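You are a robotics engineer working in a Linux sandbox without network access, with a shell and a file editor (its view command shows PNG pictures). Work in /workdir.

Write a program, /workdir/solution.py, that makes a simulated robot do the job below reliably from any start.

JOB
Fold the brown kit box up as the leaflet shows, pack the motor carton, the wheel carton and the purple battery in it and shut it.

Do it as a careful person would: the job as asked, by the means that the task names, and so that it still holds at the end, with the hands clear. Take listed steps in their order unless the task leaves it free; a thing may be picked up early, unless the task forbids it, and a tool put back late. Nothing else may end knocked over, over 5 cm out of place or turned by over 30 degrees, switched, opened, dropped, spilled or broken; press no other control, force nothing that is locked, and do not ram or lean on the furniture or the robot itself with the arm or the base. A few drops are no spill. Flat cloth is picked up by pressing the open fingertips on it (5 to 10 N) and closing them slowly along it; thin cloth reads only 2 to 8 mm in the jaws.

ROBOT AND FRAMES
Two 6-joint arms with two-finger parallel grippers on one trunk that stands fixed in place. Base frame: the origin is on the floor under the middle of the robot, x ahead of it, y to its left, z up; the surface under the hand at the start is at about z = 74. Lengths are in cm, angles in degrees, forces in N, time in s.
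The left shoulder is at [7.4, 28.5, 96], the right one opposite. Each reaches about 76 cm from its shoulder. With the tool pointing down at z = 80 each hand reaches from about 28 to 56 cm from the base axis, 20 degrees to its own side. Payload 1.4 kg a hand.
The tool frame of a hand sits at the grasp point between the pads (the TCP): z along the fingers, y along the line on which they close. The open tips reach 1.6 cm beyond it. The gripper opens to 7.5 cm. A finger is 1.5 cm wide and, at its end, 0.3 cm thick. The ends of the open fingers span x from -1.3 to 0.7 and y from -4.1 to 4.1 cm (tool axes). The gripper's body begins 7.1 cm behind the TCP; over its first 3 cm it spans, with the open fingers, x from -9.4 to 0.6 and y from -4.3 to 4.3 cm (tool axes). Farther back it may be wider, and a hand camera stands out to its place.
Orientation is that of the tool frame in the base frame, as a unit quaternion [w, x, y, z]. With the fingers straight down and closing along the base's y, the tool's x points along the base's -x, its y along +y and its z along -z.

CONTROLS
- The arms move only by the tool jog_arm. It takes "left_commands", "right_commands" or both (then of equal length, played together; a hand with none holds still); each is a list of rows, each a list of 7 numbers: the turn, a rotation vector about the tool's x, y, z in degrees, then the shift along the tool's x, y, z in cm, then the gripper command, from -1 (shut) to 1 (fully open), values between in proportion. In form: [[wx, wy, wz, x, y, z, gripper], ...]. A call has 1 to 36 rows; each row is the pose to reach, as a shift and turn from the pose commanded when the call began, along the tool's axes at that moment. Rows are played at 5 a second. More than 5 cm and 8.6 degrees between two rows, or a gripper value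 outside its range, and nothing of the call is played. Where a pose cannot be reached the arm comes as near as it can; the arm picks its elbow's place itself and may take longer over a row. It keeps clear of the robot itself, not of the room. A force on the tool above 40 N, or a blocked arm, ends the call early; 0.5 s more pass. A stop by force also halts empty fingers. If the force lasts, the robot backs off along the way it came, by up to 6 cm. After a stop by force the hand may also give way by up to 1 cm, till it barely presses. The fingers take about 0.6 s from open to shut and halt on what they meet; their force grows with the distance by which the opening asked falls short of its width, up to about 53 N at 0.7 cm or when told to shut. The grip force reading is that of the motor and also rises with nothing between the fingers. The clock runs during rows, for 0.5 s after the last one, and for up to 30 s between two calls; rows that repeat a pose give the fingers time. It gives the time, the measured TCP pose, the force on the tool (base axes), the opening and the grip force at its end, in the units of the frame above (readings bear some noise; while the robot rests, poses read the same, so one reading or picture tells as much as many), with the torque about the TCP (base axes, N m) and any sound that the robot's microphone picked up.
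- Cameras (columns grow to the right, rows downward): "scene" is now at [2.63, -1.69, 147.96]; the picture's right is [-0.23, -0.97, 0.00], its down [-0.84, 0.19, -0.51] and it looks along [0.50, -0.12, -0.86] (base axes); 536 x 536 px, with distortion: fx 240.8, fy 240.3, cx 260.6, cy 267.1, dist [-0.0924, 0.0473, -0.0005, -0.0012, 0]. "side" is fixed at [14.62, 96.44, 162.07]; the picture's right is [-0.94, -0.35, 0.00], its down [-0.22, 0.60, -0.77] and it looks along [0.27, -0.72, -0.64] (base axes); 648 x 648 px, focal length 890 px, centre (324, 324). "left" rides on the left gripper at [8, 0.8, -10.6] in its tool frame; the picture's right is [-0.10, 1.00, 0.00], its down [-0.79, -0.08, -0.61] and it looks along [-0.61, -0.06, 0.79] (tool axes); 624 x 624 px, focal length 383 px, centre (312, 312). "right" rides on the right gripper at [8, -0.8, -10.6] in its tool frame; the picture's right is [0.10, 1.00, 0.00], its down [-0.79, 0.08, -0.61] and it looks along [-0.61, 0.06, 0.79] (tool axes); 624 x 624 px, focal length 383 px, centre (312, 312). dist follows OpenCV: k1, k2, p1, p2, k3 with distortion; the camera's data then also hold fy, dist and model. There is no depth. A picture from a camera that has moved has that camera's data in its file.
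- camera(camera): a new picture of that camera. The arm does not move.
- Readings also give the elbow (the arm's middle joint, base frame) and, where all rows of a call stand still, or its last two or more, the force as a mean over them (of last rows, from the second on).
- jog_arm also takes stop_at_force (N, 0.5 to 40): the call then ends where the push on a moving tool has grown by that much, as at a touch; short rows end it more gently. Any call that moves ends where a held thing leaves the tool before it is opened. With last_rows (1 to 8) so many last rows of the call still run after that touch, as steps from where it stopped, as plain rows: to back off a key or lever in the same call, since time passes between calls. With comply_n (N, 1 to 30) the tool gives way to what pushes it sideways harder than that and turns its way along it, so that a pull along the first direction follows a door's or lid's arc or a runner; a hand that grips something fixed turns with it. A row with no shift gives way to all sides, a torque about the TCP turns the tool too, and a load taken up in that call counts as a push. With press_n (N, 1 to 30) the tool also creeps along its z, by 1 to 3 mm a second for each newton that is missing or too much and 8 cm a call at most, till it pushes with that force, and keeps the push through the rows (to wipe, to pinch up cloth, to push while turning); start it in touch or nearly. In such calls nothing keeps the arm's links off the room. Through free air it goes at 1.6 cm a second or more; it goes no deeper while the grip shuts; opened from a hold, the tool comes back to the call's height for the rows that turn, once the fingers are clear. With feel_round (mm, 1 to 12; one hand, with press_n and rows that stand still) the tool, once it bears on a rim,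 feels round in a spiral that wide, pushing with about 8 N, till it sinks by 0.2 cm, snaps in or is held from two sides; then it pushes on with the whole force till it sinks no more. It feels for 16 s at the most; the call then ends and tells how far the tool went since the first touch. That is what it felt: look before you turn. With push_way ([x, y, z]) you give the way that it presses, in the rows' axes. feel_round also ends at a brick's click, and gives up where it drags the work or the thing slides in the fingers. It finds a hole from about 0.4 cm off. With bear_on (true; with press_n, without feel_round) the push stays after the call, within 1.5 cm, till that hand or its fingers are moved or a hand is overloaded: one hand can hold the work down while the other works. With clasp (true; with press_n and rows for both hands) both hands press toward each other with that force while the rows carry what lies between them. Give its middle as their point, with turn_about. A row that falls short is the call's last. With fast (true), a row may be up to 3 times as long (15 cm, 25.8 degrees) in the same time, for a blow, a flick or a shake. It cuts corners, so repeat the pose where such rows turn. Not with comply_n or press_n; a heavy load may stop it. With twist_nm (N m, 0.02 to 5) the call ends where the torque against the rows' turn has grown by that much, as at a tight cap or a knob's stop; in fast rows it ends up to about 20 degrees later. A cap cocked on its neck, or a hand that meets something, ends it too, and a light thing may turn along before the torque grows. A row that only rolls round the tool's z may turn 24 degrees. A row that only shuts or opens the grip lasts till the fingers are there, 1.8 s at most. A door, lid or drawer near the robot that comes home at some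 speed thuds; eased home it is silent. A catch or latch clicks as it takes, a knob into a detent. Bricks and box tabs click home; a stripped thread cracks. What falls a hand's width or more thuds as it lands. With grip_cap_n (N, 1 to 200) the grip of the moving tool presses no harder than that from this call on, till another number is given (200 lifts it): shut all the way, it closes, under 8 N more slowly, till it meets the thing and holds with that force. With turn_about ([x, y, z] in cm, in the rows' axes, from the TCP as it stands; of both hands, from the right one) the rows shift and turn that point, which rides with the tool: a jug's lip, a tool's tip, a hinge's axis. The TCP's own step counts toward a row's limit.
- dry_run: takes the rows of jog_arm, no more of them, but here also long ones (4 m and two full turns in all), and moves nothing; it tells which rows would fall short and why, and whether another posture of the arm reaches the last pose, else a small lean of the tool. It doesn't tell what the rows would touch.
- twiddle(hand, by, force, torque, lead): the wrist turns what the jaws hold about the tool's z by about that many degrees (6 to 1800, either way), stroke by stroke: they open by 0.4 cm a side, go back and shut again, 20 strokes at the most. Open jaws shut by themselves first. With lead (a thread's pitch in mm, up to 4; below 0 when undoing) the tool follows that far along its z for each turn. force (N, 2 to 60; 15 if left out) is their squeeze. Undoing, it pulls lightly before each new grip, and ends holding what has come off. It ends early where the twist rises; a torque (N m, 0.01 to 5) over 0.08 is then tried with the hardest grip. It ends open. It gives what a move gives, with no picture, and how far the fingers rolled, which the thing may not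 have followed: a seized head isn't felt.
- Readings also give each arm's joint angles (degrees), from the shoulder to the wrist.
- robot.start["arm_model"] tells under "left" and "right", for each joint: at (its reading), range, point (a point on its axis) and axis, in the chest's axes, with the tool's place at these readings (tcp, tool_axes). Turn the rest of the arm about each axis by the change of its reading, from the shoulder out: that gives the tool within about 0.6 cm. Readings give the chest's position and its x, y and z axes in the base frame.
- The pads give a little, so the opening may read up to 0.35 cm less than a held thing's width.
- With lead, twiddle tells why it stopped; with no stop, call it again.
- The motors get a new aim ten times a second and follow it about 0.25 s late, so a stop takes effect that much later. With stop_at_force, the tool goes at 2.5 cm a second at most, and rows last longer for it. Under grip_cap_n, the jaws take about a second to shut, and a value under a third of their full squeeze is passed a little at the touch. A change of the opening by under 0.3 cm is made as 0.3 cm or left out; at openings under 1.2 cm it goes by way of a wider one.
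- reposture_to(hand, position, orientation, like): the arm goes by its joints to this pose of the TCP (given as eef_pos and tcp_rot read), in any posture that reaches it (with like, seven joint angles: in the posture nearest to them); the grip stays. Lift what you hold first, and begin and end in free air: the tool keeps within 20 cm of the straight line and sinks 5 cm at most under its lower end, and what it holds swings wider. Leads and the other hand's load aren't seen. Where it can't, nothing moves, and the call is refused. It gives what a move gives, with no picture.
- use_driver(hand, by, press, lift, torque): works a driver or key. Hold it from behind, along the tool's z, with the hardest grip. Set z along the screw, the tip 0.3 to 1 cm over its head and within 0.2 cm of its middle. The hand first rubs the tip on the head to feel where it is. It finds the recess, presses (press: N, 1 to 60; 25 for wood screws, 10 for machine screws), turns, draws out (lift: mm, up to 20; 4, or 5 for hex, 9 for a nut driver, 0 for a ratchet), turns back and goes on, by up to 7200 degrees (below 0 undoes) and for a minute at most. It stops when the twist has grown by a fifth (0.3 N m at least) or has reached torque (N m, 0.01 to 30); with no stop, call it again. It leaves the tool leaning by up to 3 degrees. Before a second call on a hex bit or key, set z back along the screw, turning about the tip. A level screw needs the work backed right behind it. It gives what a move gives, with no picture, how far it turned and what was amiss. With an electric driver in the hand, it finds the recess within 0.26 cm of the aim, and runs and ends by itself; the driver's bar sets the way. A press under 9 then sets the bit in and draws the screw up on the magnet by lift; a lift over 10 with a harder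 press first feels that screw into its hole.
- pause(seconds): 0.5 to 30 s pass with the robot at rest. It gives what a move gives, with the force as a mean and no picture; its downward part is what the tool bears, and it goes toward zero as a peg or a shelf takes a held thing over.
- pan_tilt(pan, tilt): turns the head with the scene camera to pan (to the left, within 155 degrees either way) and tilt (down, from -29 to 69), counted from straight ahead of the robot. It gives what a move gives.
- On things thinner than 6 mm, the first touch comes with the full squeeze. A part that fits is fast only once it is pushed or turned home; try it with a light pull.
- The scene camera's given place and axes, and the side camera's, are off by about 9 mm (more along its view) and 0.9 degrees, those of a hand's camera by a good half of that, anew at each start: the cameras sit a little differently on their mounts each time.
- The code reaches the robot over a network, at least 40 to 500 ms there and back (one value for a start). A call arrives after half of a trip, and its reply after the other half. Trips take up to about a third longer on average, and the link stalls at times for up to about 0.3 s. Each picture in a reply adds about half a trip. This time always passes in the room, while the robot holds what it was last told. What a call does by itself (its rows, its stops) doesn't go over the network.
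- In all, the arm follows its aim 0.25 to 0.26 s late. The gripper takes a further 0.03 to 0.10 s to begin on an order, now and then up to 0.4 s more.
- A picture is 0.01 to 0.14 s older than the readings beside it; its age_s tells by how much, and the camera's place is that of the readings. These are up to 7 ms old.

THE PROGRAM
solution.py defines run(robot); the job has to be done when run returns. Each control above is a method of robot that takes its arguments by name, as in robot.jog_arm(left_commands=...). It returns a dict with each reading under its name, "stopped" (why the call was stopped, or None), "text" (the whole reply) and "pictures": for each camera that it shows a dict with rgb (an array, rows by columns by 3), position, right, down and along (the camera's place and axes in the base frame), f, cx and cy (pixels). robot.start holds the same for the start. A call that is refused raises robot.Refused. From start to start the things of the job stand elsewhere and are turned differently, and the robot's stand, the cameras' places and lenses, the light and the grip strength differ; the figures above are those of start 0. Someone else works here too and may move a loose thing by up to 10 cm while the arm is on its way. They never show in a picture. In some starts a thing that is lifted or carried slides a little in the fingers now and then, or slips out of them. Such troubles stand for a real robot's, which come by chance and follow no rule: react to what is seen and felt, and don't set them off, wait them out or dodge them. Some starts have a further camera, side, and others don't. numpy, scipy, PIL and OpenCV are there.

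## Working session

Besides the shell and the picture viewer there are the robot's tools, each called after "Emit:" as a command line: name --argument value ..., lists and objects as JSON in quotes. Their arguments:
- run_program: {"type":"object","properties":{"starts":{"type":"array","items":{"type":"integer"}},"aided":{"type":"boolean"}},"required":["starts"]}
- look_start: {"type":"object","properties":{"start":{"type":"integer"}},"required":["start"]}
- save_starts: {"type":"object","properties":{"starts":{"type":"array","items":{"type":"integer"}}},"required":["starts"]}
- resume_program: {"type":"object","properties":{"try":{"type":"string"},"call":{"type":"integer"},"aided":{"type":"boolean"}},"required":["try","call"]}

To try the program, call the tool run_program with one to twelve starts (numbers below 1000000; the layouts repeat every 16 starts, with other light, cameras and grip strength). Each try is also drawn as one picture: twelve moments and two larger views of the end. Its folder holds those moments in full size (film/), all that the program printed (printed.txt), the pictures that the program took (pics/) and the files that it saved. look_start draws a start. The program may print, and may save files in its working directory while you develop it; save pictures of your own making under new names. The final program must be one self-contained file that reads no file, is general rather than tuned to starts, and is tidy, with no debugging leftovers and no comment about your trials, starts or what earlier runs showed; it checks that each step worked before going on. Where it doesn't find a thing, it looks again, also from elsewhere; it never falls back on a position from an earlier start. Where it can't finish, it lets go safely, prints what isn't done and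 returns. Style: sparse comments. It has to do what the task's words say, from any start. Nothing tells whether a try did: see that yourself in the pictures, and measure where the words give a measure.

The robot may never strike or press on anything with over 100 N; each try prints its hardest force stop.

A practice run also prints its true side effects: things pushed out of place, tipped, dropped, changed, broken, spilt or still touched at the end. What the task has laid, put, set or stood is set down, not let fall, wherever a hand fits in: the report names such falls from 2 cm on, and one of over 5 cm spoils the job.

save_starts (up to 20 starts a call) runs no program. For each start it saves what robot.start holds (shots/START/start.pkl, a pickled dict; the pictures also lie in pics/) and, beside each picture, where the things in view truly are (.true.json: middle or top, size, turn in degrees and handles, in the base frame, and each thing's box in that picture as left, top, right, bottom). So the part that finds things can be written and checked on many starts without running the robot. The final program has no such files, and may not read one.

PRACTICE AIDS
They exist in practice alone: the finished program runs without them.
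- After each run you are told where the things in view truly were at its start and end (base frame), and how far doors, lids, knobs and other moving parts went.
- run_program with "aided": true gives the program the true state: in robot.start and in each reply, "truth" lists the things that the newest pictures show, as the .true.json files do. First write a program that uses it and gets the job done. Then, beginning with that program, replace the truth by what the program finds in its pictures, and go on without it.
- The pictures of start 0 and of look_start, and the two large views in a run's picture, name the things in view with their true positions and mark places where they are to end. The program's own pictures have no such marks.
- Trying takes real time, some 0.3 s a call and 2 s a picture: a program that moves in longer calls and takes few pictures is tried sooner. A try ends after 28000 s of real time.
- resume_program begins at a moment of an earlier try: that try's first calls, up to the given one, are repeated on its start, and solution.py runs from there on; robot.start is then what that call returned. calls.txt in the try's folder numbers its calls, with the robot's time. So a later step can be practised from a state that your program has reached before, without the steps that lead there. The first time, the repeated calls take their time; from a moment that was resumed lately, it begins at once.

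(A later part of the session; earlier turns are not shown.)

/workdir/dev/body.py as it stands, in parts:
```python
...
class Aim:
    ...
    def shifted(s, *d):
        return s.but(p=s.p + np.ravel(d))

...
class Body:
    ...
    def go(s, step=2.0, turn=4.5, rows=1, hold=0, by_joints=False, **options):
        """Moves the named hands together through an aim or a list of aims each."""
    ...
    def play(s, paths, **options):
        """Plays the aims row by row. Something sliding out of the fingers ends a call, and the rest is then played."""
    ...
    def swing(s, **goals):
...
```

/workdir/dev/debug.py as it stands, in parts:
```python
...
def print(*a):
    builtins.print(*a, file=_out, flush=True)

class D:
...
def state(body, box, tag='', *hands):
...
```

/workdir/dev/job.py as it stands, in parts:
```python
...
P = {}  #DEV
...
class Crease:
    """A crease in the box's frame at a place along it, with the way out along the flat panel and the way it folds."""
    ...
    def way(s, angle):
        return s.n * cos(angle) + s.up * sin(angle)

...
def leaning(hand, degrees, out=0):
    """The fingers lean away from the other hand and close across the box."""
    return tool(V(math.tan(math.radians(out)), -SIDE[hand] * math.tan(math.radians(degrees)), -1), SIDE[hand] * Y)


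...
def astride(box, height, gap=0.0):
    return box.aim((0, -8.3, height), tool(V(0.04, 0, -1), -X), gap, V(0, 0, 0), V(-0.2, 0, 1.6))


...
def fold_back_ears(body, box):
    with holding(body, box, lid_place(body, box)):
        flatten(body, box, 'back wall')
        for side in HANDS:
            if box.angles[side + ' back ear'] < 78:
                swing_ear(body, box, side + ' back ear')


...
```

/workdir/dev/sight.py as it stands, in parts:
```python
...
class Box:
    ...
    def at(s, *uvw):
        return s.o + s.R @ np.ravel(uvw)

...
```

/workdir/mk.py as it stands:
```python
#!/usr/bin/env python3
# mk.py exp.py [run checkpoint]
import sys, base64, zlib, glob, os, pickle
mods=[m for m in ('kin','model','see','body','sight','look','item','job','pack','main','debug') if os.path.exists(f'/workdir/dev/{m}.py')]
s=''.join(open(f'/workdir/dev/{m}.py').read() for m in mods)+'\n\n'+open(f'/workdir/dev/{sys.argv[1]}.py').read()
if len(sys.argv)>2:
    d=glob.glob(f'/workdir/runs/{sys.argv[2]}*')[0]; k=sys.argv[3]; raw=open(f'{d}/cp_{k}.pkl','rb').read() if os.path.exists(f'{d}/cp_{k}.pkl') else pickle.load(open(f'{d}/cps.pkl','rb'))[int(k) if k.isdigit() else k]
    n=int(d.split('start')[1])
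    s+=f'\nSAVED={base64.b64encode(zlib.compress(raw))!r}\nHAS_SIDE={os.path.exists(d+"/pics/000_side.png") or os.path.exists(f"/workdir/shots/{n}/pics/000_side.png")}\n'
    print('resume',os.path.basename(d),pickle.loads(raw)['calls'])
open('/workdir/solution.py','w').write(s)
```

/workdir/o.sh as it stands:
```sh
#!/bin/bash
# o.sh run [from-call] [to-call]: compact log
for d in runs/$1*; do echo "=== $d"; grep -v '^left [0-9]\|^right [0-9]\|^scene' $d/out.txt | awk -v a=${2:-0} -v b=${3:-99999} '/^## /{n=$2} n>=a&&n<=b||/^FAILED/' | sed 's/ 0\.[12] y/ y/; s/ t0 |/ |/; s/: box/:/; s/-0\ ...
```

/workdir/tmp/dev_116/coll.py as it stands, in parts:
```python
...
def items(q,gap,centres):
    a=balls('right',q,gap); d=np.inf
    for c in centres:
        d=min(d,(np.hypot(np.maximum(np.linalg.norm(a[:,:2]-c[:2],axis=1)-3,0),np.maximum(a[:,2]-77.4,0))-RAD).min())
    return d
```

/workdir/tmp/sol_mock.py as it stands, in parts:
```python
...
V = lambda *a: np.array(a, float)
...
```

```bash
cd /workdir && for d in runs/*; do if grep -q 'fold back ears\|back ears' $d/out.txt 2>/dev/null; then echo $d; grep -A7 '## .*fold back ears' $d/out.txt | grep 'ear:\|look\|after\|done' | head -4 | cut -c1-170; fi; done 2>/dev/null | tail -80
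```

```text
runs/117_start11
[237 510s] ear: box -0.0 0.1 0.2 y-1 t0 | LBE 169 | l -7.9,4.7,1.8 e -0.6,0.3,-0.2 F -1,-1,-1 g 0.0/41
[241 522s] ear: box -0.0 0.1 0.2 y-1 t0 | LBE 91 RBE 172 | l 7.9,4.6,2.4 e 0.7,0.2,0.4 F 1,-1,-2 g 0.0/42
[251 536s] look: box -0.0 0.1 0.2 y-1 t0 | LBE 91 RBE 91
runs/123_start15
[285 664s] ear: box -0.1 0.3 0.2 y0 t0 | LBE 169 | l -7.9,4.7,1.8 e -0.6,0.2,-0.3 F -1,-1,-0 g 0.0/39
[289 676s] ear: box -0.1 0.2 0.1 y-1 t0 | LBE 91 RBE 172 | l 7.9,4.7,2.4 e 0.7,0.3,0.4 F 1,-1,-1 g 0.0/39
[299 692s] look: box -0.1 0.2 0.1 y-1 t0 | LBE 91 RBE 93
runs/123_start9
[329 671s] ear: box 1.2 -0.5 0.2 y-3 t0 | BW 4 LBE -9 | l -9.2,4.8,1.4 e -2.0,0.4,-0.6 F -0,-1,-1 g 0.0/46
[333 684s] ear: box -0.7 -0.5 0.2 y2 t0 | BW 5 RBE -3 | l 9.3,4.6,2.7 e 2.1,0.2,0.7 F -0,-1,1 g 0.0/46
[343 698s] look: box -1.1 0.3 0.1 y2 t0 | BW 4 LBE -10 RBE -3
[349 716s] ear: box 1.6 -1.1 0.1 y-4 t0 | BW 4 LBE -9 | l -9.0,4.7,1.6 e -1.7,0.2,-0.3 F 0,0,1 g 0.0/42
runs/124_start9
[331 684s] ear: box 0.2 -0.2 0.1 y0 t0 | LBE 171 | l -7.7,4.9,1.7 e -0.5,0.5,-0.3 F -1,-2,-2 g 0.0/47
[335 696s] ear: box 0.2 -0.2 0.1 y0 t0 | LBE 92 RBE 172 | l 8.3,4.5,2.5 e 1.0,0.1,0.5 F 1,-1,-2 g 0.0/46
[345 712s] look: box 0.2 -0.2 0.1 y0 t0 | LBE 92 RBE 92
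runs/128_start0
[221 544s] ear: box 0.1 0.2 0.1 y-1 t0 | LBE 170 | l -7.9,4.8,1.8 e -0.6,0.4,-0.2 F -1,-1,-2 g 0.0/39
[225 556s] ear: box 0.1 0.2 0.1 y-1 t0 | LBE 91 RBE 172 | l 8.2,4.5,2.6 e 0.8,0.1,0.5 F 1,-1,-2 g 0.0/39
[235 571s] look q 1.63 at [39.  11.2  4.9] moved [ 0.1  0.  -0. ] LBE 90 RBE 92
runs/128_start2
[255 653s] ear: box -0.4 -0.1 0.1 y1 t0 | IW 100 LBE 170 RBE -4 | l -8.2,4.6,1.7 e -1.0,0.2,-0.3 F -1,-0,1 g 0.0/45
[259 666s] ear: box -0.3 -0.2 0.1 y0 t0 | IW 100 LBE 91 RBE 172 | l 7.9,4.6,2.4 e 0.7,0.2,0.4 F 1,-1,-1 g 0.0/46
[269 682s] look q 1.60 at [39.6 12.6 -0. ] moved [ 0.1 -0.4 -0. ] LBE 90 RBE 91
runs/128_start8
[279 645s] ear: box -0.3 0.1 0.1 y0 t0 | LBE 169 RBE -3 | l -8.3,4.7,1.6 e -1.2,0.2,-0.3 F -1,-0,0 g 0.0/41
[283 657s] ear: box -0.0 -0.3 0.1 y0 t0 | LBE 70 RBE 172 | l 8.2,4.4,2.5 e 0.8,-0.0,0.4 F 1,-0,-1 g 0.0/40
[293 673s] look q 1.55 at [35.9  9.7 -0.1] moved [ 0.4 -0.3 -0.1] LBE 69 RBE 92
[301 706s] ear: box -0.4 0.1 0.1 y0 t0 | LBE 168 RBE 92 | l -8.2,4.7,1.5 e -1.1,0.3,-0.3 F -1,-1,-1 g 0.0/42
```

```bash
cd /workdir && p=runs/128_start8/pics; python3 - <<'E'
import cv2,numpy as np
p='runs/128_start8/pics/'
ims=[]
for f in ('385_left','386_right','465_left','466_right','564_left','565_right'):
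    im=cv2.imread(p+f+'.png'); im=cv2.resize(im[100:520,100:520],None,fx=1.5,fy=1.5,interpolation=cv2.INTER_CUBIC); cv2.putText(im,f,(5,18),0,0.55,(0,255,255),1); ims.append(im)
cv2.imwrite('tmp/a.png',np.vstack([np.hstack(ims[0::2]),np.hstack(ims[1::2])]))
E
```

```text
(no output)
```

View /workdir/tmp/a.png

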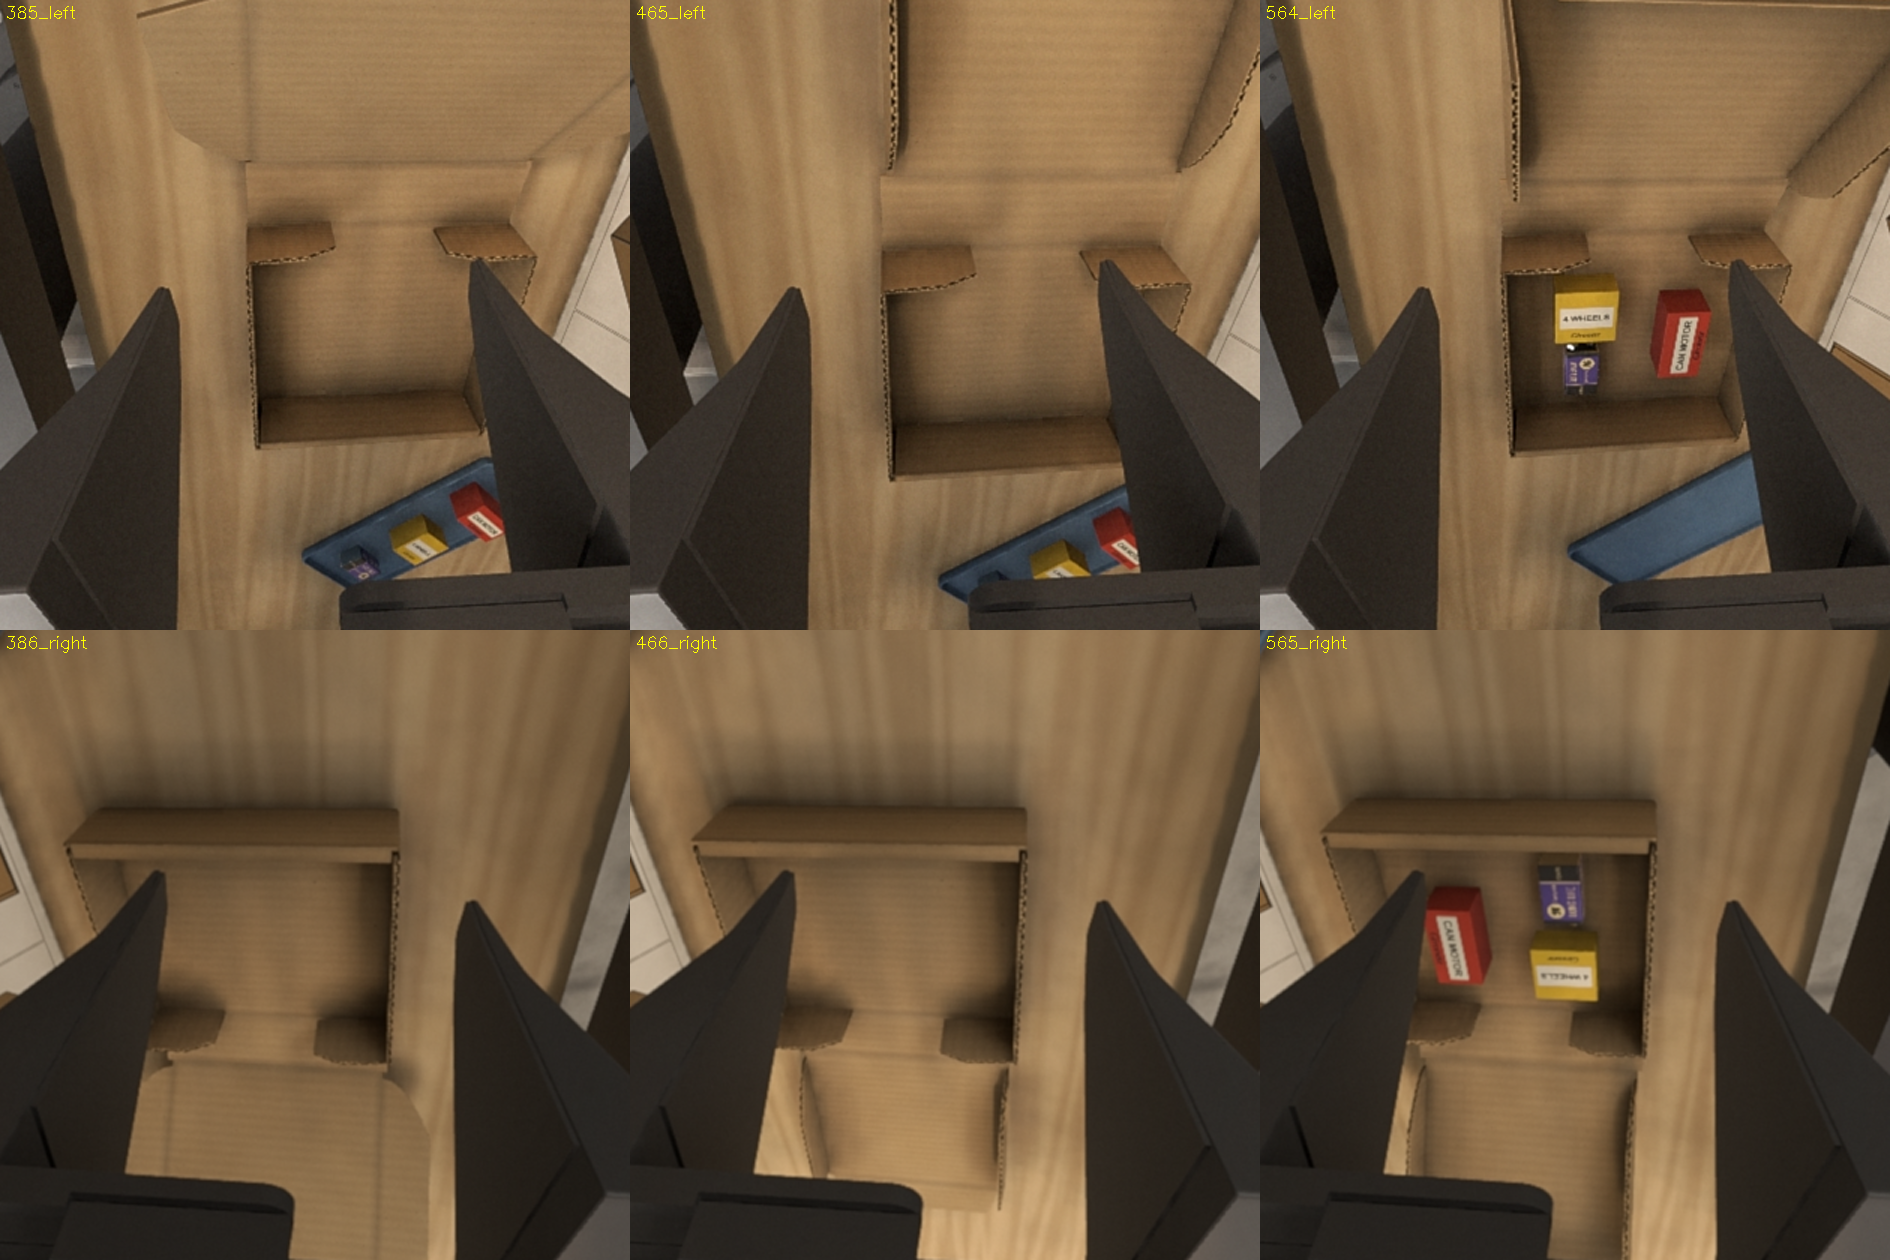

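```bash
cd /workdir && cat > tmp/tr.py <<'E'
import pickle,sys,glob
d=glob.glob(f'/workdir/runs/{sys.argv[1]}*')[0]; C=pickle.load(open(d+'/cps.pkl','rb'))
import collections, numpy as np
S={'left side':'LS','right side':'RS','left back ear':'LBE','right back ear':'RBE','back wall':'BW','lid':'LID','front wall':'FW','wall top':'WT','inner wall':'IW','left front ear':'LFE','right front ear':'RFE','left lid wing':'LLW','right lid wing':'RLW','lid flap':'FLAP'}
for k in sorted(C):
    if int(sys.argv[2])<=k<=int(sys.argv[3]):
        T=pickle.loads(C[k])['T']; t=T['brown kit box']
        print(k,t['centre'],t['yaw'],t['tilt'],' '.join(f"{s} {T[n]['now']:.1f}" for n,s in S.items() if n in T))
E
python3 tmp/tr.py 128_start8 244 350; python3 tmp/tr.py 128_start2 240 270;  python3 tmp/tr.py 128_start0 210 256
```

```text
244 [38.3, 14.8, 74.1] 0.0 0 LS 89.1 RS 89.4 LBE -15.5 RBE -3.1 BW 3.0 LID -1.5 FW 15.5 WT 0.6 IW 0.0 LFE 89.5 RFE 90.9 LLW 1.2 RLW 1.3 FLAP 0.2
250 [38.3, 14.8, 74.1] 0.0 0 LS 90.1 RS 90.2 LBE -15.5 RBE -3.1 BW 3.0 LID -1.5 FW 90.5 WT 98.0 IW 57.8 LFE 90.0 RFE 90.0 LLW 1.2 RLW 1.3 FLAP 0.2
251 [38.3, 14.8, 74.1] 0.0 0 LS 88.3 RS 88.3 LBE -15.4 RBE -3.1 BW 3.0 LID -1.5 FW 89.9 WT 70.4 IW 109.7 LFE 89.6 RFE 89.6 LLW 1.2 RLW 1.3 FLAP 0.2
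252 [38.3, 14.8, 74.1] 0.0 0 LS 88.4 RS 88.4 LBE -15.4 RBE -3.1 BW 3.0 LID -1.5 FW 89.9 WT 70.5 IW 109.7 LFE 89.6 RFE 89.6 LLW 1.2 RLW 1.3 FLAP 0.2
254 [38.4, 14.7, 74.2] 0.0 0 LS 88.3 RS 88.3 LBE -15.4 RBE -3.1 BW 3.1 LID -1.7 FW 90.0 WT 69.0 IW 111.0 LFE 89.6 RFE 89.6 LLW 1.2 RLW 1.3 FLAP 0.2
255 [38.4, 14.7, 74.1] 0.0 0 LS 88.3 RS 88.3 LBE -15.4 RBE -3.1 BW 3.1 LID -1.7 FW 90.0 WT 68.9 IW 111.1 LFE 89.6 RFE 89.6 LLW 1.2 RLW 1.3 FLAP 0.2
257 [38.5, 14.6, 74.2] 0.0 0 LS 88.3 RS 88.3 LBE -15.4 RBE -3.1 BW 2.7 LID -2.0 FW 90.2 WT 69.6 IW 110.5 LFE 89.7 RFE 89.7 LLW 1.2 RLW 1.3 FLAP 0.2
258 [38.5, 14.5, 74.1] 0.0 0 LS 89.1 RS 89.1 LBE -15.4 RBE -3.1 BW 2.8 LID -2.1 FW 89.5 WT 86.7 IW 93.6 LFE 89.6 RFE 89.6 LLW 1.2 RLW 1.3 FLAP 0.2
270 [38.5, 14.6, 74.1] 0.0 0 LS 89.1 RS 88.9 LBE -15.4 RBE -3.1 BW 2.8 LID -2.1 FW 89.4 WT 85.3 IW 93.8 LFE 89.6 RFE 89.6 LLW 1.2 RLW 1.3 FLAP 0.2
273 [38.6, 14.6, 74.1] 0.0 0 LS 89.1 RS 89.1 LBE -15.4 RBE -3.1 BW 2.9 LID -2.1 FW 89.9 WT 85.6 IW 95.0 LFE 89.6 RFE 89.6 LLW 1.2 RLW 1.3 FLAP 0.2
279 [37.1, 10.1, 74.1] 0.0 0 LS 89.0 RS 89.0 LBE 169.1 RBE -3.1 BW 1.7 LID -0.7 FW 89.9 WT 85.5 IW 95.1 LFE 89.6 RFE 89.6 LLW 1.1 RLW 1.3 FLAP 0.2
283 [37.4, 9.7, 74.1] 0.0 0 LS 89.0 RS 89.0 LBE 70.4 RBE 172.0 BW 2.3 LID -1.6 FW 89.9 WT 85.6 IW 95.1 LFE 89.6 RFE 89.6 LLW 1.1 RLW 1.2 FLAP 0.2
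293 [37.4, 9.7, 74.1] 0.0 0 LS 89.0 RS 88.9 LBE 70.4 RBE 92.0 BW 2.3 LID -1.6 FW 89.4 WT 84.5 IW 94.6 LFE 89.6 RFE 89.6 LLW 1.1 RLW 1.2 FLAP 0.2
296 [37.4, 9.8, 74.1] 0.0 0 LS 89.0 RS 89.0 LBE 70.4 RBE 91.9 BW 2.4 LID -1.6 FW 89.9 WT 84.8 IW 95.9 LFE 89.6 RFE 89.6 LLW 1.1 RLW 1.2 FLAP 0.2
301 [37.4, 9.8, 74.1] 0.0 0 LS 89.0 RS 89.0 LBE 168.3 RBE 91.9 BW 1.4 LID -0.7 FW 90.0 WT 84.8 IW 95.9 LFE 89.6 RFE 89.6 LLW 1.1 RLW 1.2 FLAP 0.2
311 [37.4, 9.8, 74.1] 0.0 0 LS 89.0 RS 88.9 LBE 74.6 RBE 91.9 BW 2.0 LID -1.5 FW 89.4 WT 83.8 IW 95.3 LFE 89.6 RFE 89.6 LLW 1.1 RLW 1.2 FLAP 0.1
314 [37.4, 9.9, 74.1] 0.0 0 LS 89.0 RS 89.0 LBE 74.6 RBE 91.8 BW 2.0 LID -1.5 FW 89.9 WT 84.1 IW 96.5 LFE 89.6 RFE 89.6 LLW 1.1 RLW 1.2 FLAP 0.1
319 [37.4, 9.9, 74.1] 0.0 0 LS 89.0 RS 89.0 LBE 168.3 RBE 91.8 BW 1.4 LID -0.7 FW 89.9 WT 84.1 IW 96.5 LFE 89.6 RFE 89.6 LLW 1.1 RLW 1.2 FLAP 0.1
329 [37.4, 9.9, 74.1] 0.0 0 LS 89.0 RS 88.9 LBE 76.9 RBE 91.8 BW 1.7 LID -1.0 FW 89.4 WT 83.3 IW 95.7 LFE 89.6 RFE 89.6 LLW 1.1 RLW 1.2 FLAP 0.1
332 [37.4, 10.1, 74.1] 0.0 0 LS 89.0 RS 89.0 LBE 76.9 RBE 91.7 BW 1.8 LID -1.0 FW 89.7 WT 83.7 IW 96.9 LFE 89.6 RFE 89.6 LLW 1.1 RLW 1.2 FLAP 0.1
336 [37.3, 8.7, 78.5] 0.0 30 LS 89.0 RS 89.0 LBE 77.5 RBE 91.7 BW 2.0 LID -2.4 FW 89.6 WT 83.5 IW 97.1 LFE 89.6 RFE 89.6 LLW 1.1 RLW 1.1 FLAP 0.1
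337 [37.0, 11.0, 75.3] 2.0 7 LS 88.7 RS 89.1 LBE 77.5 RBE 91.7 BW 25.5 LID 85.4 FW 90.5 WT 86.2 IW 94.4 LFE 90.0 RFE 90.0 LLW 1.0 RLW 1.1 FLAP -13.2
348 [37.6, 10.1, 74.1] 0.0 0 LS 88.9 RS 88.9 LBE 85.4 RBE 91.7 BW 13.0 LID 33.6 FW 89.4 WT 82.2 IW 96.9 LFE 89.6 RFE 89.6 LLW 1.0 RLW 1.1 FLAP -1.1
246 [40.5, 17.3, 74.1] -2.0 0 LS 89.9 RS 89.4 LBE -18.0 RBE -3.5 BW 3.3 LID -1.2 FW 89.5 WT 80.3 IW 98.7 LFE 89.6 RFE 89.6 LLW 1.2 RLW 0.2 FLAP 0.1
249 [40.5, 17.2, 74.1] -2.0 0 LS 89.9 RS 89.7 LBE -17.9 RBE -3.5 BW 3.4 LID -1.2 FW 89.7 WT 81.1 IW 99.4 LFE 89.6 RFE 89.6 LLW 1.2 RLW 0.2 FLAP 0.1
255 [39.7, 11.2, 74.1] -1.0 0 LS 89.9 RS 89.7 LBE 169.5 RBE -3.5 BW 2.3 LID -0.8 FW 90.1 WT 81.0 IW 99.6 LFE 89.7 RFE 89.7 LLW 1.1 RLW 0.2 FLAP 0.1
259 [39.8, 11.1, 74.1] -2.0 0 LS 89.9 RS 89.7 LBE 90.8 RBE 172.0 BW 2.5 LID -0.9 FW 89.8 WT 81.0 IW 99.6 LFE 89.6 RFE 89.6 LLW 1.1 RLW 0.2 FLAP 0.1
269 [39.8, 11.1, 74.1] -2.0 0 LS 89.8 RS 89.4 LBE 90.7 RBE 92.3 BW 2.5 LID -1.7 FW 89.5 WT 80.5 IW 98.5 LFE 89.6 RFE 89.6 LLW 1.1 RLW 0.2 FLAP 0.1
213 [39.6, 10.8, 74.1] 3.0 0 LS 88.9 RS 88.9 LBE -13.9 RBE -2.5 BW 0.5 LID -0.6 FW 89.5 WT 80.7 IW 98.3 LFE 89.6 RFE 89.6 LLW 1.2 RLW 0.4 FLAP 0.3
216 [39.6, 10.8, 74.1] 3.0 0 LS 88.9 RS 88.8 LBE -13.9 RBE -2.5 BW 0.5 LID -0.6 FW 89.6 WT 81.6 IW 99.0 LFE 89.6 RFE 89.6 LLW 1.2 RLW 0.4 FLAP 0.3
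221 [39.6, 10.8, 74.1] 3.0 0 LS 88.8 RS 88.8 LBE 170.0 RBE -2.5 BW 0.2 LID 0.0 FW 89.6 WT 81.6 IW 99.0 LFE 89.6 RFE 89.6 LLW 1.2 RLW 0.4 FLAP 0.3
225 [39.6, 10.8, 74.1] 3.0 0 LS 88.8 RS 88.8 LBE 91.1 RBE 172.0 BW 0.3 LID -0.2 FW 89.6 WT 81.6 IW 99.0 LFE 89.6 RFE 89.6 LLW 1.2 RLW 0.4 FLAP 0.3
235 [39.6, 10.8, 74.1] 3.0 0 LS 88.8 RS 88.9 LBE 91.1 RBE 92.6 BW 0.3 LID -0.4 FW 89.5 WT 81.3 IW 97.8 LFE 89.6 RFE 89.6 LLW 1.2 RLW 0.4 FLAP 0.3
238 [39.6, 10.8, 74.1] 3.0 0 LS 88.8 RS 88.8 LBE 91.0 RBE 92.6 BW 0.3 LID -0.4 FW 89.6 WT 82.1 IW 98.5 LFE 89.6 RFE 89.6 LLW 1.2 RLW 0.4 FLAP 0.3
242 [39.5, 9.2, 78.7] 4.0 32 LS 88.8 RS 88.8 LBE 91.0 RBE 92.6 BW -1.0 LID -1.1 FW 89.6 WT 81.9 IW 98.6 LFE 89.6 RFE 89.6 LLW 1.2 RLW 0.4 FLAP -1.0
243 [39.8, 10.5, 74.3] 4.0 1 LS 88.9 RS 88.9 LBE 91.0 RBE 92.6 BW 90.0 LID 17.7 FW 90.4 WT 82.1 IW 98.5 LFE 89.8 RFE 89.8 LLW 1.2 RLW 0.4 FLAP -10.6
254 [39.6, 10.7, 74.1] 3.0 0 LS 88.9 RS 88.9 LBE 91.0 RBE 92.6 BW 35.0 LID 7.4 FW 89.5 WT 81.7 IW 97.3 LFE 89.6 RFE 89.6 LLW 1.2 RLW 0.4 FLAP 1.4
```

```bash
cd /workdir && cat > dev/e61.py <<'E'
P.update(aided=1)
def exp(body, box):
    arm = body.arm['right']
    def rd(): return f"{arm.gap:.2f}/{D.last['right_gripper_force']:.0f}"
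    body.go(right=astride(box, 0.5), rows=4, hold=3, grip_cap_n=200); print('first', rd())
    body.go(right=[astride(box, 0.5, 1.6), astride(box, 2.5, 1.6)], rows=2)
    for k in range(16):
        v = k % 4; out = []
        body.go(right=astride(box, 2.5, 1.6 + 0.1 * (k // 4)), rows=2, hold=1, grip_cap_n=200); out.append(rd())
        body.go(right=astride(box, 2.5), rows=4, hold=3, grip_cap_n=45 if v == 2 else 200); out.append(rd())
        if v == 1: body.go(right=astride(box, 2.5), hold=1, grip_cap_n=50); out.append(rd())
        if v == 3: body.play({'right': [astride(box, 2.5, arm.gap - 0.1)] * 6})
        else: body.go(right=astride(box, 2.5), hold=5, grip_cap_n=7)
        out.append(rd())
        state(body, box, f'v{v} ' + ' '.join(out), 'right')
E
./mk.py e61 128_start8 250; sed -n 1,12p runs/128_start8/calls.txt; grep -n '"heard\|jog_arm' runs/128_start8/calls.txt | sed -n 1,3p; python3 - <<'E'
import pickle
C=pickle.load(open('/workdir/runs/128_start8/cps.pkl','rb')); print(pickle.loads(C[250])['calls'])
E
wc -l runs/128_start8/calls.txt; sed -n 275,300p runs/128_start8/calls.txt | cut -c1-150
```

```text
resume 128_start8 250
1 1.6 s reposture_to
2 2.6 s reposture_to
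3 2.7 s camera
4 7.5 s jog_arm
5 7.6 s camera
6 15.0 s jog_arm
7 15.1 s camera
8 19.5 s jog_arm
9 19.6 s camera
10 27.5 s jog_arm
11 27.6 s camera
12 31.1 s jog_arm
4:4 7.5 s jog_arm
6:6 15.0 s jog_arm
8:8 19.5 s jog_arm
250
782 runs/128_start8/calls.txt
275 627.5 s jog_arm
276 634.4 s jog_arm
277 638.8 s jog_arm
278 640.7 s jog_arm
279 645.3 s jog_arm
280 648.8 s jog_arm
281 651.0 s jog_arm
282 652.8 s jog_arm
283 657.3 s jog_arm
284 660.7 s jog_arm
285 663.8 s jog_arm
286 665.0 s jog_arm
287 669.6 s jog_arm
288 669.8 s camera
289 670.1 s camera
290 670.4 s camera
291 672.8 s jog_arm
292 672.8 s camera
293 673.0 s camera
294 681.7 s jog_arm
295 683.7 s jog_arm
296 685.5 s jog_arm
297 689.8 s jog_arm
298 696.6 s jog_arm
299 701.1 s jog_arm
300 702.9 s jog_arm
```

Emit:
resume_program --try "128_start8" --call 250 --aided true

```text
start 8: the program ran to its end; ended at 691 s after 56 calls; force stops 0; side effects: kit box is still touched; kit box front is still touched; kit box inner is still touched; picture: runs/129_start8/film.png
truly, at the start (base frame, cm): brown kit box middle [34.3, 9.9, 74.1], turned 4.0 degrees; motor carton middle [51.2, -14.2, 75.9], turned -49.0 degrees; brown kit box inside top [34.3, 10.0, 74.3], turned 4.0 degrees; wheel carton middle [45.4, -18.9, 75.6], turned -49.0 degrees; purple battery middle [39.5, -23.6, 75.2], turned -54.0 degrees; brown kit box front wall middle [35.0, -1.2, 74.1], turned to -0.0 degrees (shut 90.0, open 0.0); brown kit box left side middle [22.7, 9.1, 74.1], turned to 0.0 degrees (shut 90.0, open 0.0); brown kit box back wall middle [33.6, 20.9, 74.1], turned to -0.0 degrees (shut 90.0, open 0.0); brown kit box wall top middle [35.2, -3.9, 74.1], turned to -0.0 degrees (shut 90.0, open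 0.0); brown kit box right side middle [45.8, 10.6, 74.1], turned to 0.0 degrees (shut 90.0, open 0.0); brown kit box left front ear middle [23.5, -2.1, 74.1], turned to -0.0 degrees (shut 90.0, open 0.0); brown kit box inner wall middle [35.3, -6.6, 74.1], turned to 0.0 degrees (shut 90.0, open 0.0); brown kit box left back ear middle [22.0, 20.1, 74.1], turned to 0.0 degrees (shut 90.0, open 0.0); brown kit box right front ear middle [46.5, -0.6, 74.1], turned to -0.0 degrees (shut 90.0, open 0.0); brown kit box right back ear middle [45.1, 21.6, 74.1], turned to 0.0 degrees (shut 90.0, open 0.0); blue parts tray middle [45.4, -18.9, 74.6], turned -51.0 degrees
truly, at the end (base frame, cm): brown kit box middle [38.7, 14.6, 74.1], turned 0.0 degrees; motor carton middle [51.2, -14.2, 75.9], turned -49.0 degrees; brown kit box inside top [38.7, 14.8, 74.3], turned 0.0 degrees; wheel carton middle [45.4, -18.9, 75.6], turned -49.0 degrees; purple battery middle [39.5, -23.6, 75.2], turned -54.0 degrees; brown kit box wall top middle [38.7, 6.3, 79.1], turned to 68.7 degrees (shut 90.0, open 0.0); brown kit box inner wall middle [38.7, 6.6, 76.8], turned to 110.6 degrees (shut 90.0, open 0.0); brown kit box front wall middle [38.7, 6.0, 76.6], turned to 90.0 degrees (shut 90.0, open 0.0); brown kit box left front ear middle [32.4, 6.3, 76.6], turned to 89.6 degrees (shut 90.0, open 0.0); brown kit box right front ear middle [45.0, 6.3, 76.6], turned to 89.6 degrees (shut 90.0, open 0.0); brown kit box back wall middle [38.7, 25.7, 74.3], turned to 3.1 degrees (shut 90.0, open 0.0); brown kit box left side middle [29.5, 14.6, 76.6], turned to 88.4 degrees (shut 90.0, open 0.0); brown kit box right side middle [47.9, 14.7, 76.6], turned to 88.4 degrees (shut 90.0, open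 0.0); brown kit box right back ear middle [48.0, 25.7, 76.5], turned to -3.1 degrees (shut 90.0, open 0.0); brown kit box left back ear middle [28.7, 25.5, 76.5], turned to -15.3 degrees (shut 90.0, open 0.0); brown kit box lid middle [38.6, 36.3, 74.6], turned to -1.8 degrees (shut 90.0, open 0.0)
truly, parts that move: brown kit box front wall turns from 90 (shut) to 0 (open) degrees: -0 at the start, -0.1 to 90.6 on the way, 90 at the end; brown kit box left side turns from 90 (shut) to 0 (open) degrees: 0 at the start, 0 to 148.8 on the way, 88.4 at the end; brown kit box back wall turns from 90 (shut) to 0 (open) degrees: -0 at the start, -0 to 19.1 on the way, 3.1 at the end; brown kit box wall top turns from 90 (shut) to 0 (open) degrees: -0 at the start, -0 to 98.3 on the way, 68.7 at the end; brown kit box right side turns from 90 (shut) to 0 (open) degrees: 0 at the start, 0 to 149.4 on the way, 88.4 at the end; brown kit box left front ear turns from 90 (shut) to 0 (open) degrees: -0 at the start, -30.6 to 170.2 on the way, 89.6 at the end; brown kit box inner wall turns from 90 (shut) to 0 (open) degrees: 0 at the start, 0 to 111.6 on the way, 110.6 at the end; brown kit box left back ear turns from 90 (shut) to 0 (open) degrees: 0 at the start, -31.2 to 0.5 on the way, -15.3 at the end
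```

```bash
cd /workdir && cat runs/129_start8/out.txt | sed 's/: box.*WT/ WT/; s/BW.*| r/| r/' | cut -c1-170
```

```text
first 0.84/58
[255 578s] v0 1.63/0 0.84/51 0.91/10 WT 71 IW 110 | r 0.3,-8.3,2.1 e 0.3,-0.0,-0.4 F -1,-0,1 g 0.9/10
[259 585s] v1 1.61/0 0.84/52 0.84/52 0.91/9 WT 70 IW 110 | r 0.2,-8.4,2.6 e 0.2,-0.1,0.1 F -0,0,-2 g 0.9/9
[262 591s] v2 1.61/0 0.84/42 0.84/43 WT 70 IW 110 | r 0.2,-8.3,2.6 e 0.2,-0.0,0.1 F -0,0,-2 g 0.8/43
[265 597s] v3 1.58/2 0.84/51 0.89/15 WT 68 IW 112 | r 0.2,-8.3,2.7 e 0.2,-0.0,0.2 F -0,0,-2 g 0.9/15
[268 604s] v0 1.54/3 0.84/49 0.91/10 WT 69 IW 111 | r 0.3,-8.4,2.9 e 0.3,-0.1,0.4 F -0,0,-2 g 0.9/10
[272 615s] v1 1.75/2 0.84/59 0.84/58 0.91/10 WT 69 IW 111 | r 0.4,-8.4,3.0 e 0.4,-0.1,0.5 F -0,1,-3 g 0.9/10
[275 620s] v2 1.73/1 0.86/43 0.91/9 WT 70 IW 109 | r 0.4,-8.4,3.1 e 0.4,-0.1,0.6 F -0,1,-3 g 0.9/9
[278 626s] v3 1.73/0 0.84/53 0.91/15 WT 69 IW 111 | r 0.4,-8.4,3.1 e 0.4,-0.1,0.6 F -1,1,-3 g 0.9/15
[281 632s] v0 1.80/1 0.84/47 0.91/10 WT 69 IW 111 | r 0.4,-8.4,3.2 e 0.4,-0.1,0.7 F -1,1,-4 g 0.9/10
[285 639s] v1 1.68/2 0.86/38 0.86/43 0.86/43 WT 69 IW 111 | r 0.5,-8.3,3.3 e 0.5,-0.0,0.8 F -1,1,-4 g 0.9/43
[288 644s] v2 1.82/2 1.06/34 1.10/8 WT 70 IW 102 | r 0.5,-8.2,3.5 e 0.5,0.1,1.0 F -1,1,-4 g 1.1/8
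   !! 290 stopped in row 1 (right hand): the held thing left the tool; the commanded pose is now the measured one
[292 656s] v3 1.80/3 0.86/46 0.91/15 WT 69 IW 111 | r 0.6,-8.4,3.4 e 0.6,-0.1,0.9 F -1,1,-5 g 0.9/15
[295 662s] v0 1.90/1 1.01/56 1.03/8 WT 70 IW 105 | r 0.5,-8.4,3.5 e 0.5,-0.1,1.0 F -1,1,-5 g 1.0/8
[299 669s] v1 1.80/1 0.96/53 0.86/47 0.91/10 WT 69 IW 110 | r 0.6,-8.4,3.5 e 0.6,-0.1,1.0 F -1,1,-6 g 0.9/10
   !! 301 stopped in row 1 (right hand): the held thing left the tool; the commanded pose is now the measured one
[303 675s] v2 1.92/0 0.96/39 1.01/8 WT 70 IW 106 | r 0.5,-8.3,3.3 e 0.5,-0.0,0.8 F -1,1,-4 g 1.0/8
[306 691s] v3 1.92/1 0.84/46 0.91/15 WT 69 IW 111 | r 0.7,-8.4,3.6 e 0.7,-0.1,1.1 F -1,1,-6 g 0.9/15
```

```bash
cd /workdir && cat > dev/e62.py <<'E'
P.update(aided=1)
def swing_ear(body, box, name, top=168):
    hand = 'left'
    first = box.angles[name]
    c = Crease(box, name, 0, 4.2)
    c.o = c.o + c.t * (2.0 - c.o[2]) / c.t[2]
    R = leaning(hand, 31)
    def aim(a, push=1.5, clear=0.0):
        towards = c.way(a + 90)
        reach = max((R @ V(x, y, 0)) @ towards for x in (0.6, -1.6) for y in (0.6, -0.6))
        return box.aim(c.at(a) - towards * (reach + clear), R, 0, towards * push, V(0, 0, 1.6))
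    def st(t): state(body, box, f"{t} ear {D.T[name]['now']:.1f} z {(body.arm[hand].aim.R[:,2] @ box.R).round(2)}", hand)
    beside = aim(first, 0, 2.0)
    body.swing(**{hand: beside.shifted(7 * Z)})
    body.go(**{hand: beside}, step=1.2)
    body.go(**{hand: [aim(a) for a in np.r_[np.arange(first, top, 12), top, top, top]]}, step=1.2)
    st('top')
    for a in np.linspace(top, 75, 9):
        body.go(**{hand: aim(a, 0)}, step=1.5); st(f'{a:.0f}')
    for z in (1, 2, 3, 5, 7):
        body.go(**{hand: aim(75, 0).shifted(z * Z)}, step=1.5); st(f'up {z}')
    box.angles[name] = 90
def exp(body, box):
    fold_back_ears(body, box)
E
./mk.py e62 128_start8 270
```

```text
resume 128_start8 270
```

Emit:
resume_program --try "128_start8" --call 270 --aided true

```text
start 8: the program ran to its end; ended at 676 s after 41 calls; force stops 0; side effects: none; picture: runs/130_start8/film.png
truly, at the start (base frame, cm): brown kit box middle [34.3, 9.9, 74.1], turned 4.0 degrees; motor carton middle [51.2, -14.2, 75.9], turned -49.0 degrees; brown kit box inside top [34.3, 10.0, 74.3], turned 4.0 degrees; wheel carton middle [45.4, -18.9, 75.6], turned -49.0 degrees; purple battery middle [39.5, -23.6, 75.2], turned -54.0 degrees; brown kit box front wall middle [35.0, -1.2, 74.1], turned to -0.0 degrees (shut 90.0, open 0.0); brown kit box left side middle [22.7, 9.1, 74.1], turned to 0.0 degrees (shut 90.0, open 0.0); brown kit box back wall middle [33.6, 20.9, 74.1], turned to -0.0 degrees (shut 90.0, open 0.0); brown kit box wall top middle [35.2, -3.9, 74.1], turned to -0.0 degrees (shut 90.0, open 0.0); brown kit box right side middle [45.8, 10.6, 74.1], turned to 0.0 degrees (shut 90.0, open 0.0); brown kit box left front ear middle [23.5, -2.1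, 74.1], turned to -0.0 degrees (shut 90.0, open 0.0); brown kit box inner wall middle [35.3, -6.6, 74.1], turned to 0.0 degrees (shut 90.0, open 0.0); brown kit box left back ear middle [22.0, 20.1, 74.1], turned to 0.0 degrees (shut 90.0, open 0.0); brown kit box right front ear middle [46.5, -0.6, 74.1], turned to -0.0 degrees (shut 90.0, open 0.0); brown kit box right back ear middle [45.1, 21.6, 74.1], turned to 0.0 degrees (shut 90.0, open 0.0); blue parts tray middle [45.4, -18.9, 74.6], turned -51.0 degrees
truly, at the end (base frame, cm): brown kit box middle [37.4, 9.6, 74.1], turned -1.0 degrees; motor carton middle [51.2, -14.2, 75.9], turned -49.0 degrees; brown kit box inside top [37.4, 9.8, 74.3], turned -1.0 degrees; wheel carton middle [45.4, -18.9, 75.6], turned -49.0 degrees; purple battery middle [39.5, -23.6, 75.2], turned -54.0 degrees; brown kit box wall top middle [37.3, 1.3, 79.0], turned to 84.2 degrees (shut 90.0, open 0.0); brown kit box inner wall middle [37.3, 1.7, 76.7], turned to 94.9 degrees (shut 90.0, open 0.0); brown kit box front wall middle [37.3, 0.9, 76.6], turned to 89.4 degrees (shut 90.0, open 0.0); brown kit box left front ear middle [31.0, 1.4, 76.6], turned to 89.6 degrees (shut 90.0, open 0.0); brown kit box right back ear middle [44.0, 17.7, 76.6], turned to 93.6 degrees (shut 90.0, open 0.0); brown kit box back wall middle [37.5, 20.7, 74.2], turned to 2.0 degrees (shut 90.0, open 0.0); brown kit box left side middle [28.2, 9.7, 76.6], turned to 89.0 degrees (shut 90.0, open 0.0); brown kit box right side middle [46.6, 9.5, 76.6], turned to 89.0 degrees (shut 90.0, open 0.0); brown kit box right lid wing middle [48.2, 31.5, 74.5], turned to 1.2 degrees (shut 90.0, open 0.0); brown kit box lid middle [37.6, 31.3, 74.4],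 turned to -1.2 degrees (shut 90.0, open 0.0); brown kit box left back ear middle [30.9, 18.9, 76.6], turned to 71.4 degrees (shut 90.0, open 0.0)
truly, parts that move: brown kit box front wall turns from 90 (shut) to 0 (open) degrees: -0 at the start, -0 to 90.5 on the way, 89.4 at the end; brown kit box left side turns from 90 (shut) to 0 (open) degrees: 0 at the start, 0 to 90.1 on the way, 89 at the end; brown kit box back wall turns from 90 (shut) to 0 (open) degrees: -0 at the start, -0 to 3.1 on the way, 2 at the end; brown kit box wall top turns from 90 (shut) to 0 (open) degrees: -0 at the start, -0 to 98 on the way, 84.2 at the end; brown kit box right side turns from 90 (shut) to 0 (open) degrees: 0 at the start, 0 to 90.2 on the way, 89 at the end; brown kit box left front ear turns from 90 (shut) to 0 (open) degrees: -0 at the start, -0 to 89.6 on the way, 89.6 at the end; brown kit box inner wall turns from 90 (shut) to 0 (open) degrees: 0 at the start, 0 to 111.1 on the way, 94.9 at the end; brown kit box left back ear turns from 90 (shut) to 0 (open) degrees: 0 at the start, -15.5 to 169.2 on the way, 71.4 at the end
```

```bash
cd /workdir && ./o.sh 130
```

```text
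=== runs/130_start8
[273 616s] taken: -0.4 0 y-0 | BW 3 LBE -15 RBE -3 | r 0.8,-8.4,0.9 e -0.2,-0.1,-0.3 F -0,-1,-1 g 0.8/58
[279 640s] top ear 169.2 z [ 0.   -0.52 -0.86]: -0.3 0.1 y0 | LBE 169 RBE -3 | l -8.3,4.7,1.6 e -1.2,0.3,-0.3 F -1,-1,-2 g 0/40
[280 641s] 168 ear 163.8 z [ 0.   -0.52 -0.86]: -0.3 0.1 y0 | LBE 164 RBE -3 | l -7.9,4.8,1.6 e -0.8,0.4,-0.3 F 0,-0,0 g 0/40
[281 642s] 156 ear 140.2 z [ 0.   -0.52 -0.86]: -0.3 0.1 y0 | LBE 140 RBE -3 | l -5.5,4.8,2.1 e 0.7,-0.2,0.3 F -1,0,-0 g 0/40
[282 643s] 145 ear 128.5 z [ 0.   -0.52 -0.86]: -0.3 0.1 y0 | LBE 128 RBE -3 | l -4.7,5.5,2.0 e 0.7,-0.2,0.3 F -0,0,-0 g 0/41
[283 644s] 133 ear 116.4 z [ 0.   -0.52 -0.86]: -0.3 0.1 y0 | LBE 116 RBE -3 | l -4.1,6.5,2.0 e 0.8,-0.1,0.3 F -0,-1,-3 g 0/41
[284 644s] 122 ear 106.9 z [ 0.   -0.52 -0.86]: -0.3 0.1 y0 | LBE 107 RBE -3 | l -3.8,7.3,1.9 e 0.8,-0.2,0.2 F -1,0,0 g 0/41
[285 645s] 110 ear 97.2 z [ 0.   -0.52 -0.86]: -0.3 0.1 y0 | LBE 97 RBE -3 | l -3.6,8.3,1.9 e 0.9,-0.2,0.2 F -1,0,0 g 0/40
[286 646s] 98 ear 87.7 z [ 0.   -0.52 -0.86]: -0.3 0.1 y1 | LBE 88 RBE -3 | l -3.6,9.1,2.0 e 1.1,-0.2,0.3 F -1,-0,-1 g 0/40
[287 647s] 87 ear 78.5 z [ 0.   -0.52 -0.86]: -0.4 0 y1 | LBE 78 RBE -3 | l -3.8,10.0,2.0 e 1.1,-0.1,0.3 F -1,0,-1 g 0/41
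[288 648s] 75 ear 69.2 z [ 0.   -0.52 -0.86]: -0.4 0 y1 | LBE 69 RBE -3 | l -4.1,10.8,2.0 e 1.3,-0.1,0.2 F -1,0,-0 g 0/41
[289 649s] up 1 ear 71.1 z [ 0.   -0.52 -0.86]: -0.4 0 y1 | LBE 71 RBE -3 | l -4.9,10.9,2.9 e 0.5,-0.1,0.1 F -1,0,0 g 0/40
[290 650s] up 2 ear 71.3 z [ 0.   -0.52 -0.86]: -0.4 0 y1 | LBE 71 RBE -3 | l -4.8,10.9,3.8 e 0.6,-0.1,0.1 F -1,0,1 g 0/41
[291 651s] up 3 ear 71.3 z [ 0.   -0.52 -0.86]: -0.4 0 y1 | LBE 71 RBE -3 | l -4.9,10.9,4.8 e 0.5,0,0.1 F -1,0,0 g 0/41
[292 652s] up 5 ear 71.3 z [ 0.   -0.52 -0.86]: -0.4 0 y1 | LBE 71 RBE -3 | l -4.7,10.9,6.9 e 0.7,-0.1,0.1 F -1,0,0 g 0/41
[293 653s] up 7 ear 71.3 z [ 0.   -0.52 -0.86]: -0.4 0 y1 | LBE 71 RBE -3 | l -4.9,10.9,8.9 e 0.5,-0.1,0.1 F -1,0,1 g 0/41
[296 661s] top ear 172.0 z [ 0.   -0.52 -0.86]: 0 -0.4 y-1 | LBE 71 RBE 172 | l 8.2,4.5,2.5 e 0.8,0,0.5 F 1,-1,-1 g 0/40
[297 662s] 168 ear 169.9 z [ 0.   -0.52 -0.86]: 0 -0.4 y-1 | LBE 71 RBE 170 | l 8.1,4.4,2.5 e 0.8,0,0.5 F -0,-0,-1 g 0/40
[298 663s] 156 ear 138.6 z [ 0.   -0.52 -0.86]: 0 -0.4 y-1 | LBE 71 RBE 139 | l 5.3,5.4,1.1 e -1.1,0.5,-1.0 F 0,0,2 g 0/40
[299 664s] 145 ear 128.3 z [ 0.   -0.52 -0.86]: 0 -0.4 y-1 | LBE 71 RBE 128 | l 5.0,6.1,1.5 e -0.7,0.4,-0.6 F 0,-0,1 g 0/40
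[300 664s] 133 ear 117.6 z [ 0.   -0.52 -0.86]: 0 -0.4 y-1 | LBE 71 RBE 118 | l 4.5,6.8,1.5 e -0.6,0.2,-0.6 F 0,0,2 g 0/41
[301 665s] 122 ear 107.0 z [ 0.   -0.52 -0.86]: 0 -0.4 y-1 | LBE 71 RBE 107 | l 4.2,7.6,1.6 e -0.5,0.1,-0.6 F -0,0,2 g 0/40
[302 666s] 110 ear 96.5 z [ 0.   -0.52 -0.86]: 0 -0.4 y-1 | LBE 71 RBE 96 | l 4.4,8.5,1.6 e -0.3,0.1,-0.6 F -0,0,1 g 0/41
[303 667s] 98 ear 93.7 z [ 0.   -0.52 -0.86]: 0 -0.4 y-1 | LBE 71 RBE 94 | l 4.9,9.5,1.8 e 0,0.2,-0.3 F -0,-0,0 g 0/40
[304 668s] 87 ear 93.6 z [ 0.   -0.52 -0.86]: 0 -0.4 y-1 | LBE 71 RBE 94 | l 5.1,10.1,1.9 e 0,0,-0.2 F -1,0,1 g 0/40
[305 669s] 75 ear 93.6 z [ 0.   -0.52 -0.86]: 0 -0.4 y-1 | LBE 71 RBE 94 | l 6.1,11.1,2.4 e 0.5,0.1,0.3 F -0,-0,-1 g 0/40
[306 670s] up 1 ear 93.6 z [ 0.   -0.52 -0.86]: 0 -0.4 y-1 | LBE 71 RBE 94 | l 5.6,11.1,2.7 e 0,0.1,-0.5 F -0,0,1 g 0/41
[307 670s] up 2 ear 93.6 z [ 0.   -0.52 -0.86]: 0 -0.4 y-1 | LBE 71 RBE 94 | l 5.9,11.1,3.9 e 0.3,0.1,-0.2 F -0,-0,-0 g 0/41
[308 671s] up 3 ear 93.6 z [ 0.   -0.52 -0.86]: 0 -0.4 y-1 | LBE 71 RBE 94 | l 5.8,11.1,4.9 e 0.2,0.1,-0.3 F -0,-0,0 g 0/40
[309 672s] up 5 ear 93.6 z [ 0.   -0.52 -0.86]: 0 -0.4 y-1 | LBE 71 RBE 94 | l 5.9,11.1,7.0 e 0.4,0.1,-0.2 F -0,-0,-0 g 0/41
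[310 673s] up 7 ear 93.6 z [ 0.   -0.52 -0.86]: 0 -0.4 y-1 | LBE 71 RBE 94 | l 6.0,11.1,8.9 e 0.4,0.1,-0.2 F -0,-0,0 g 0/41
```

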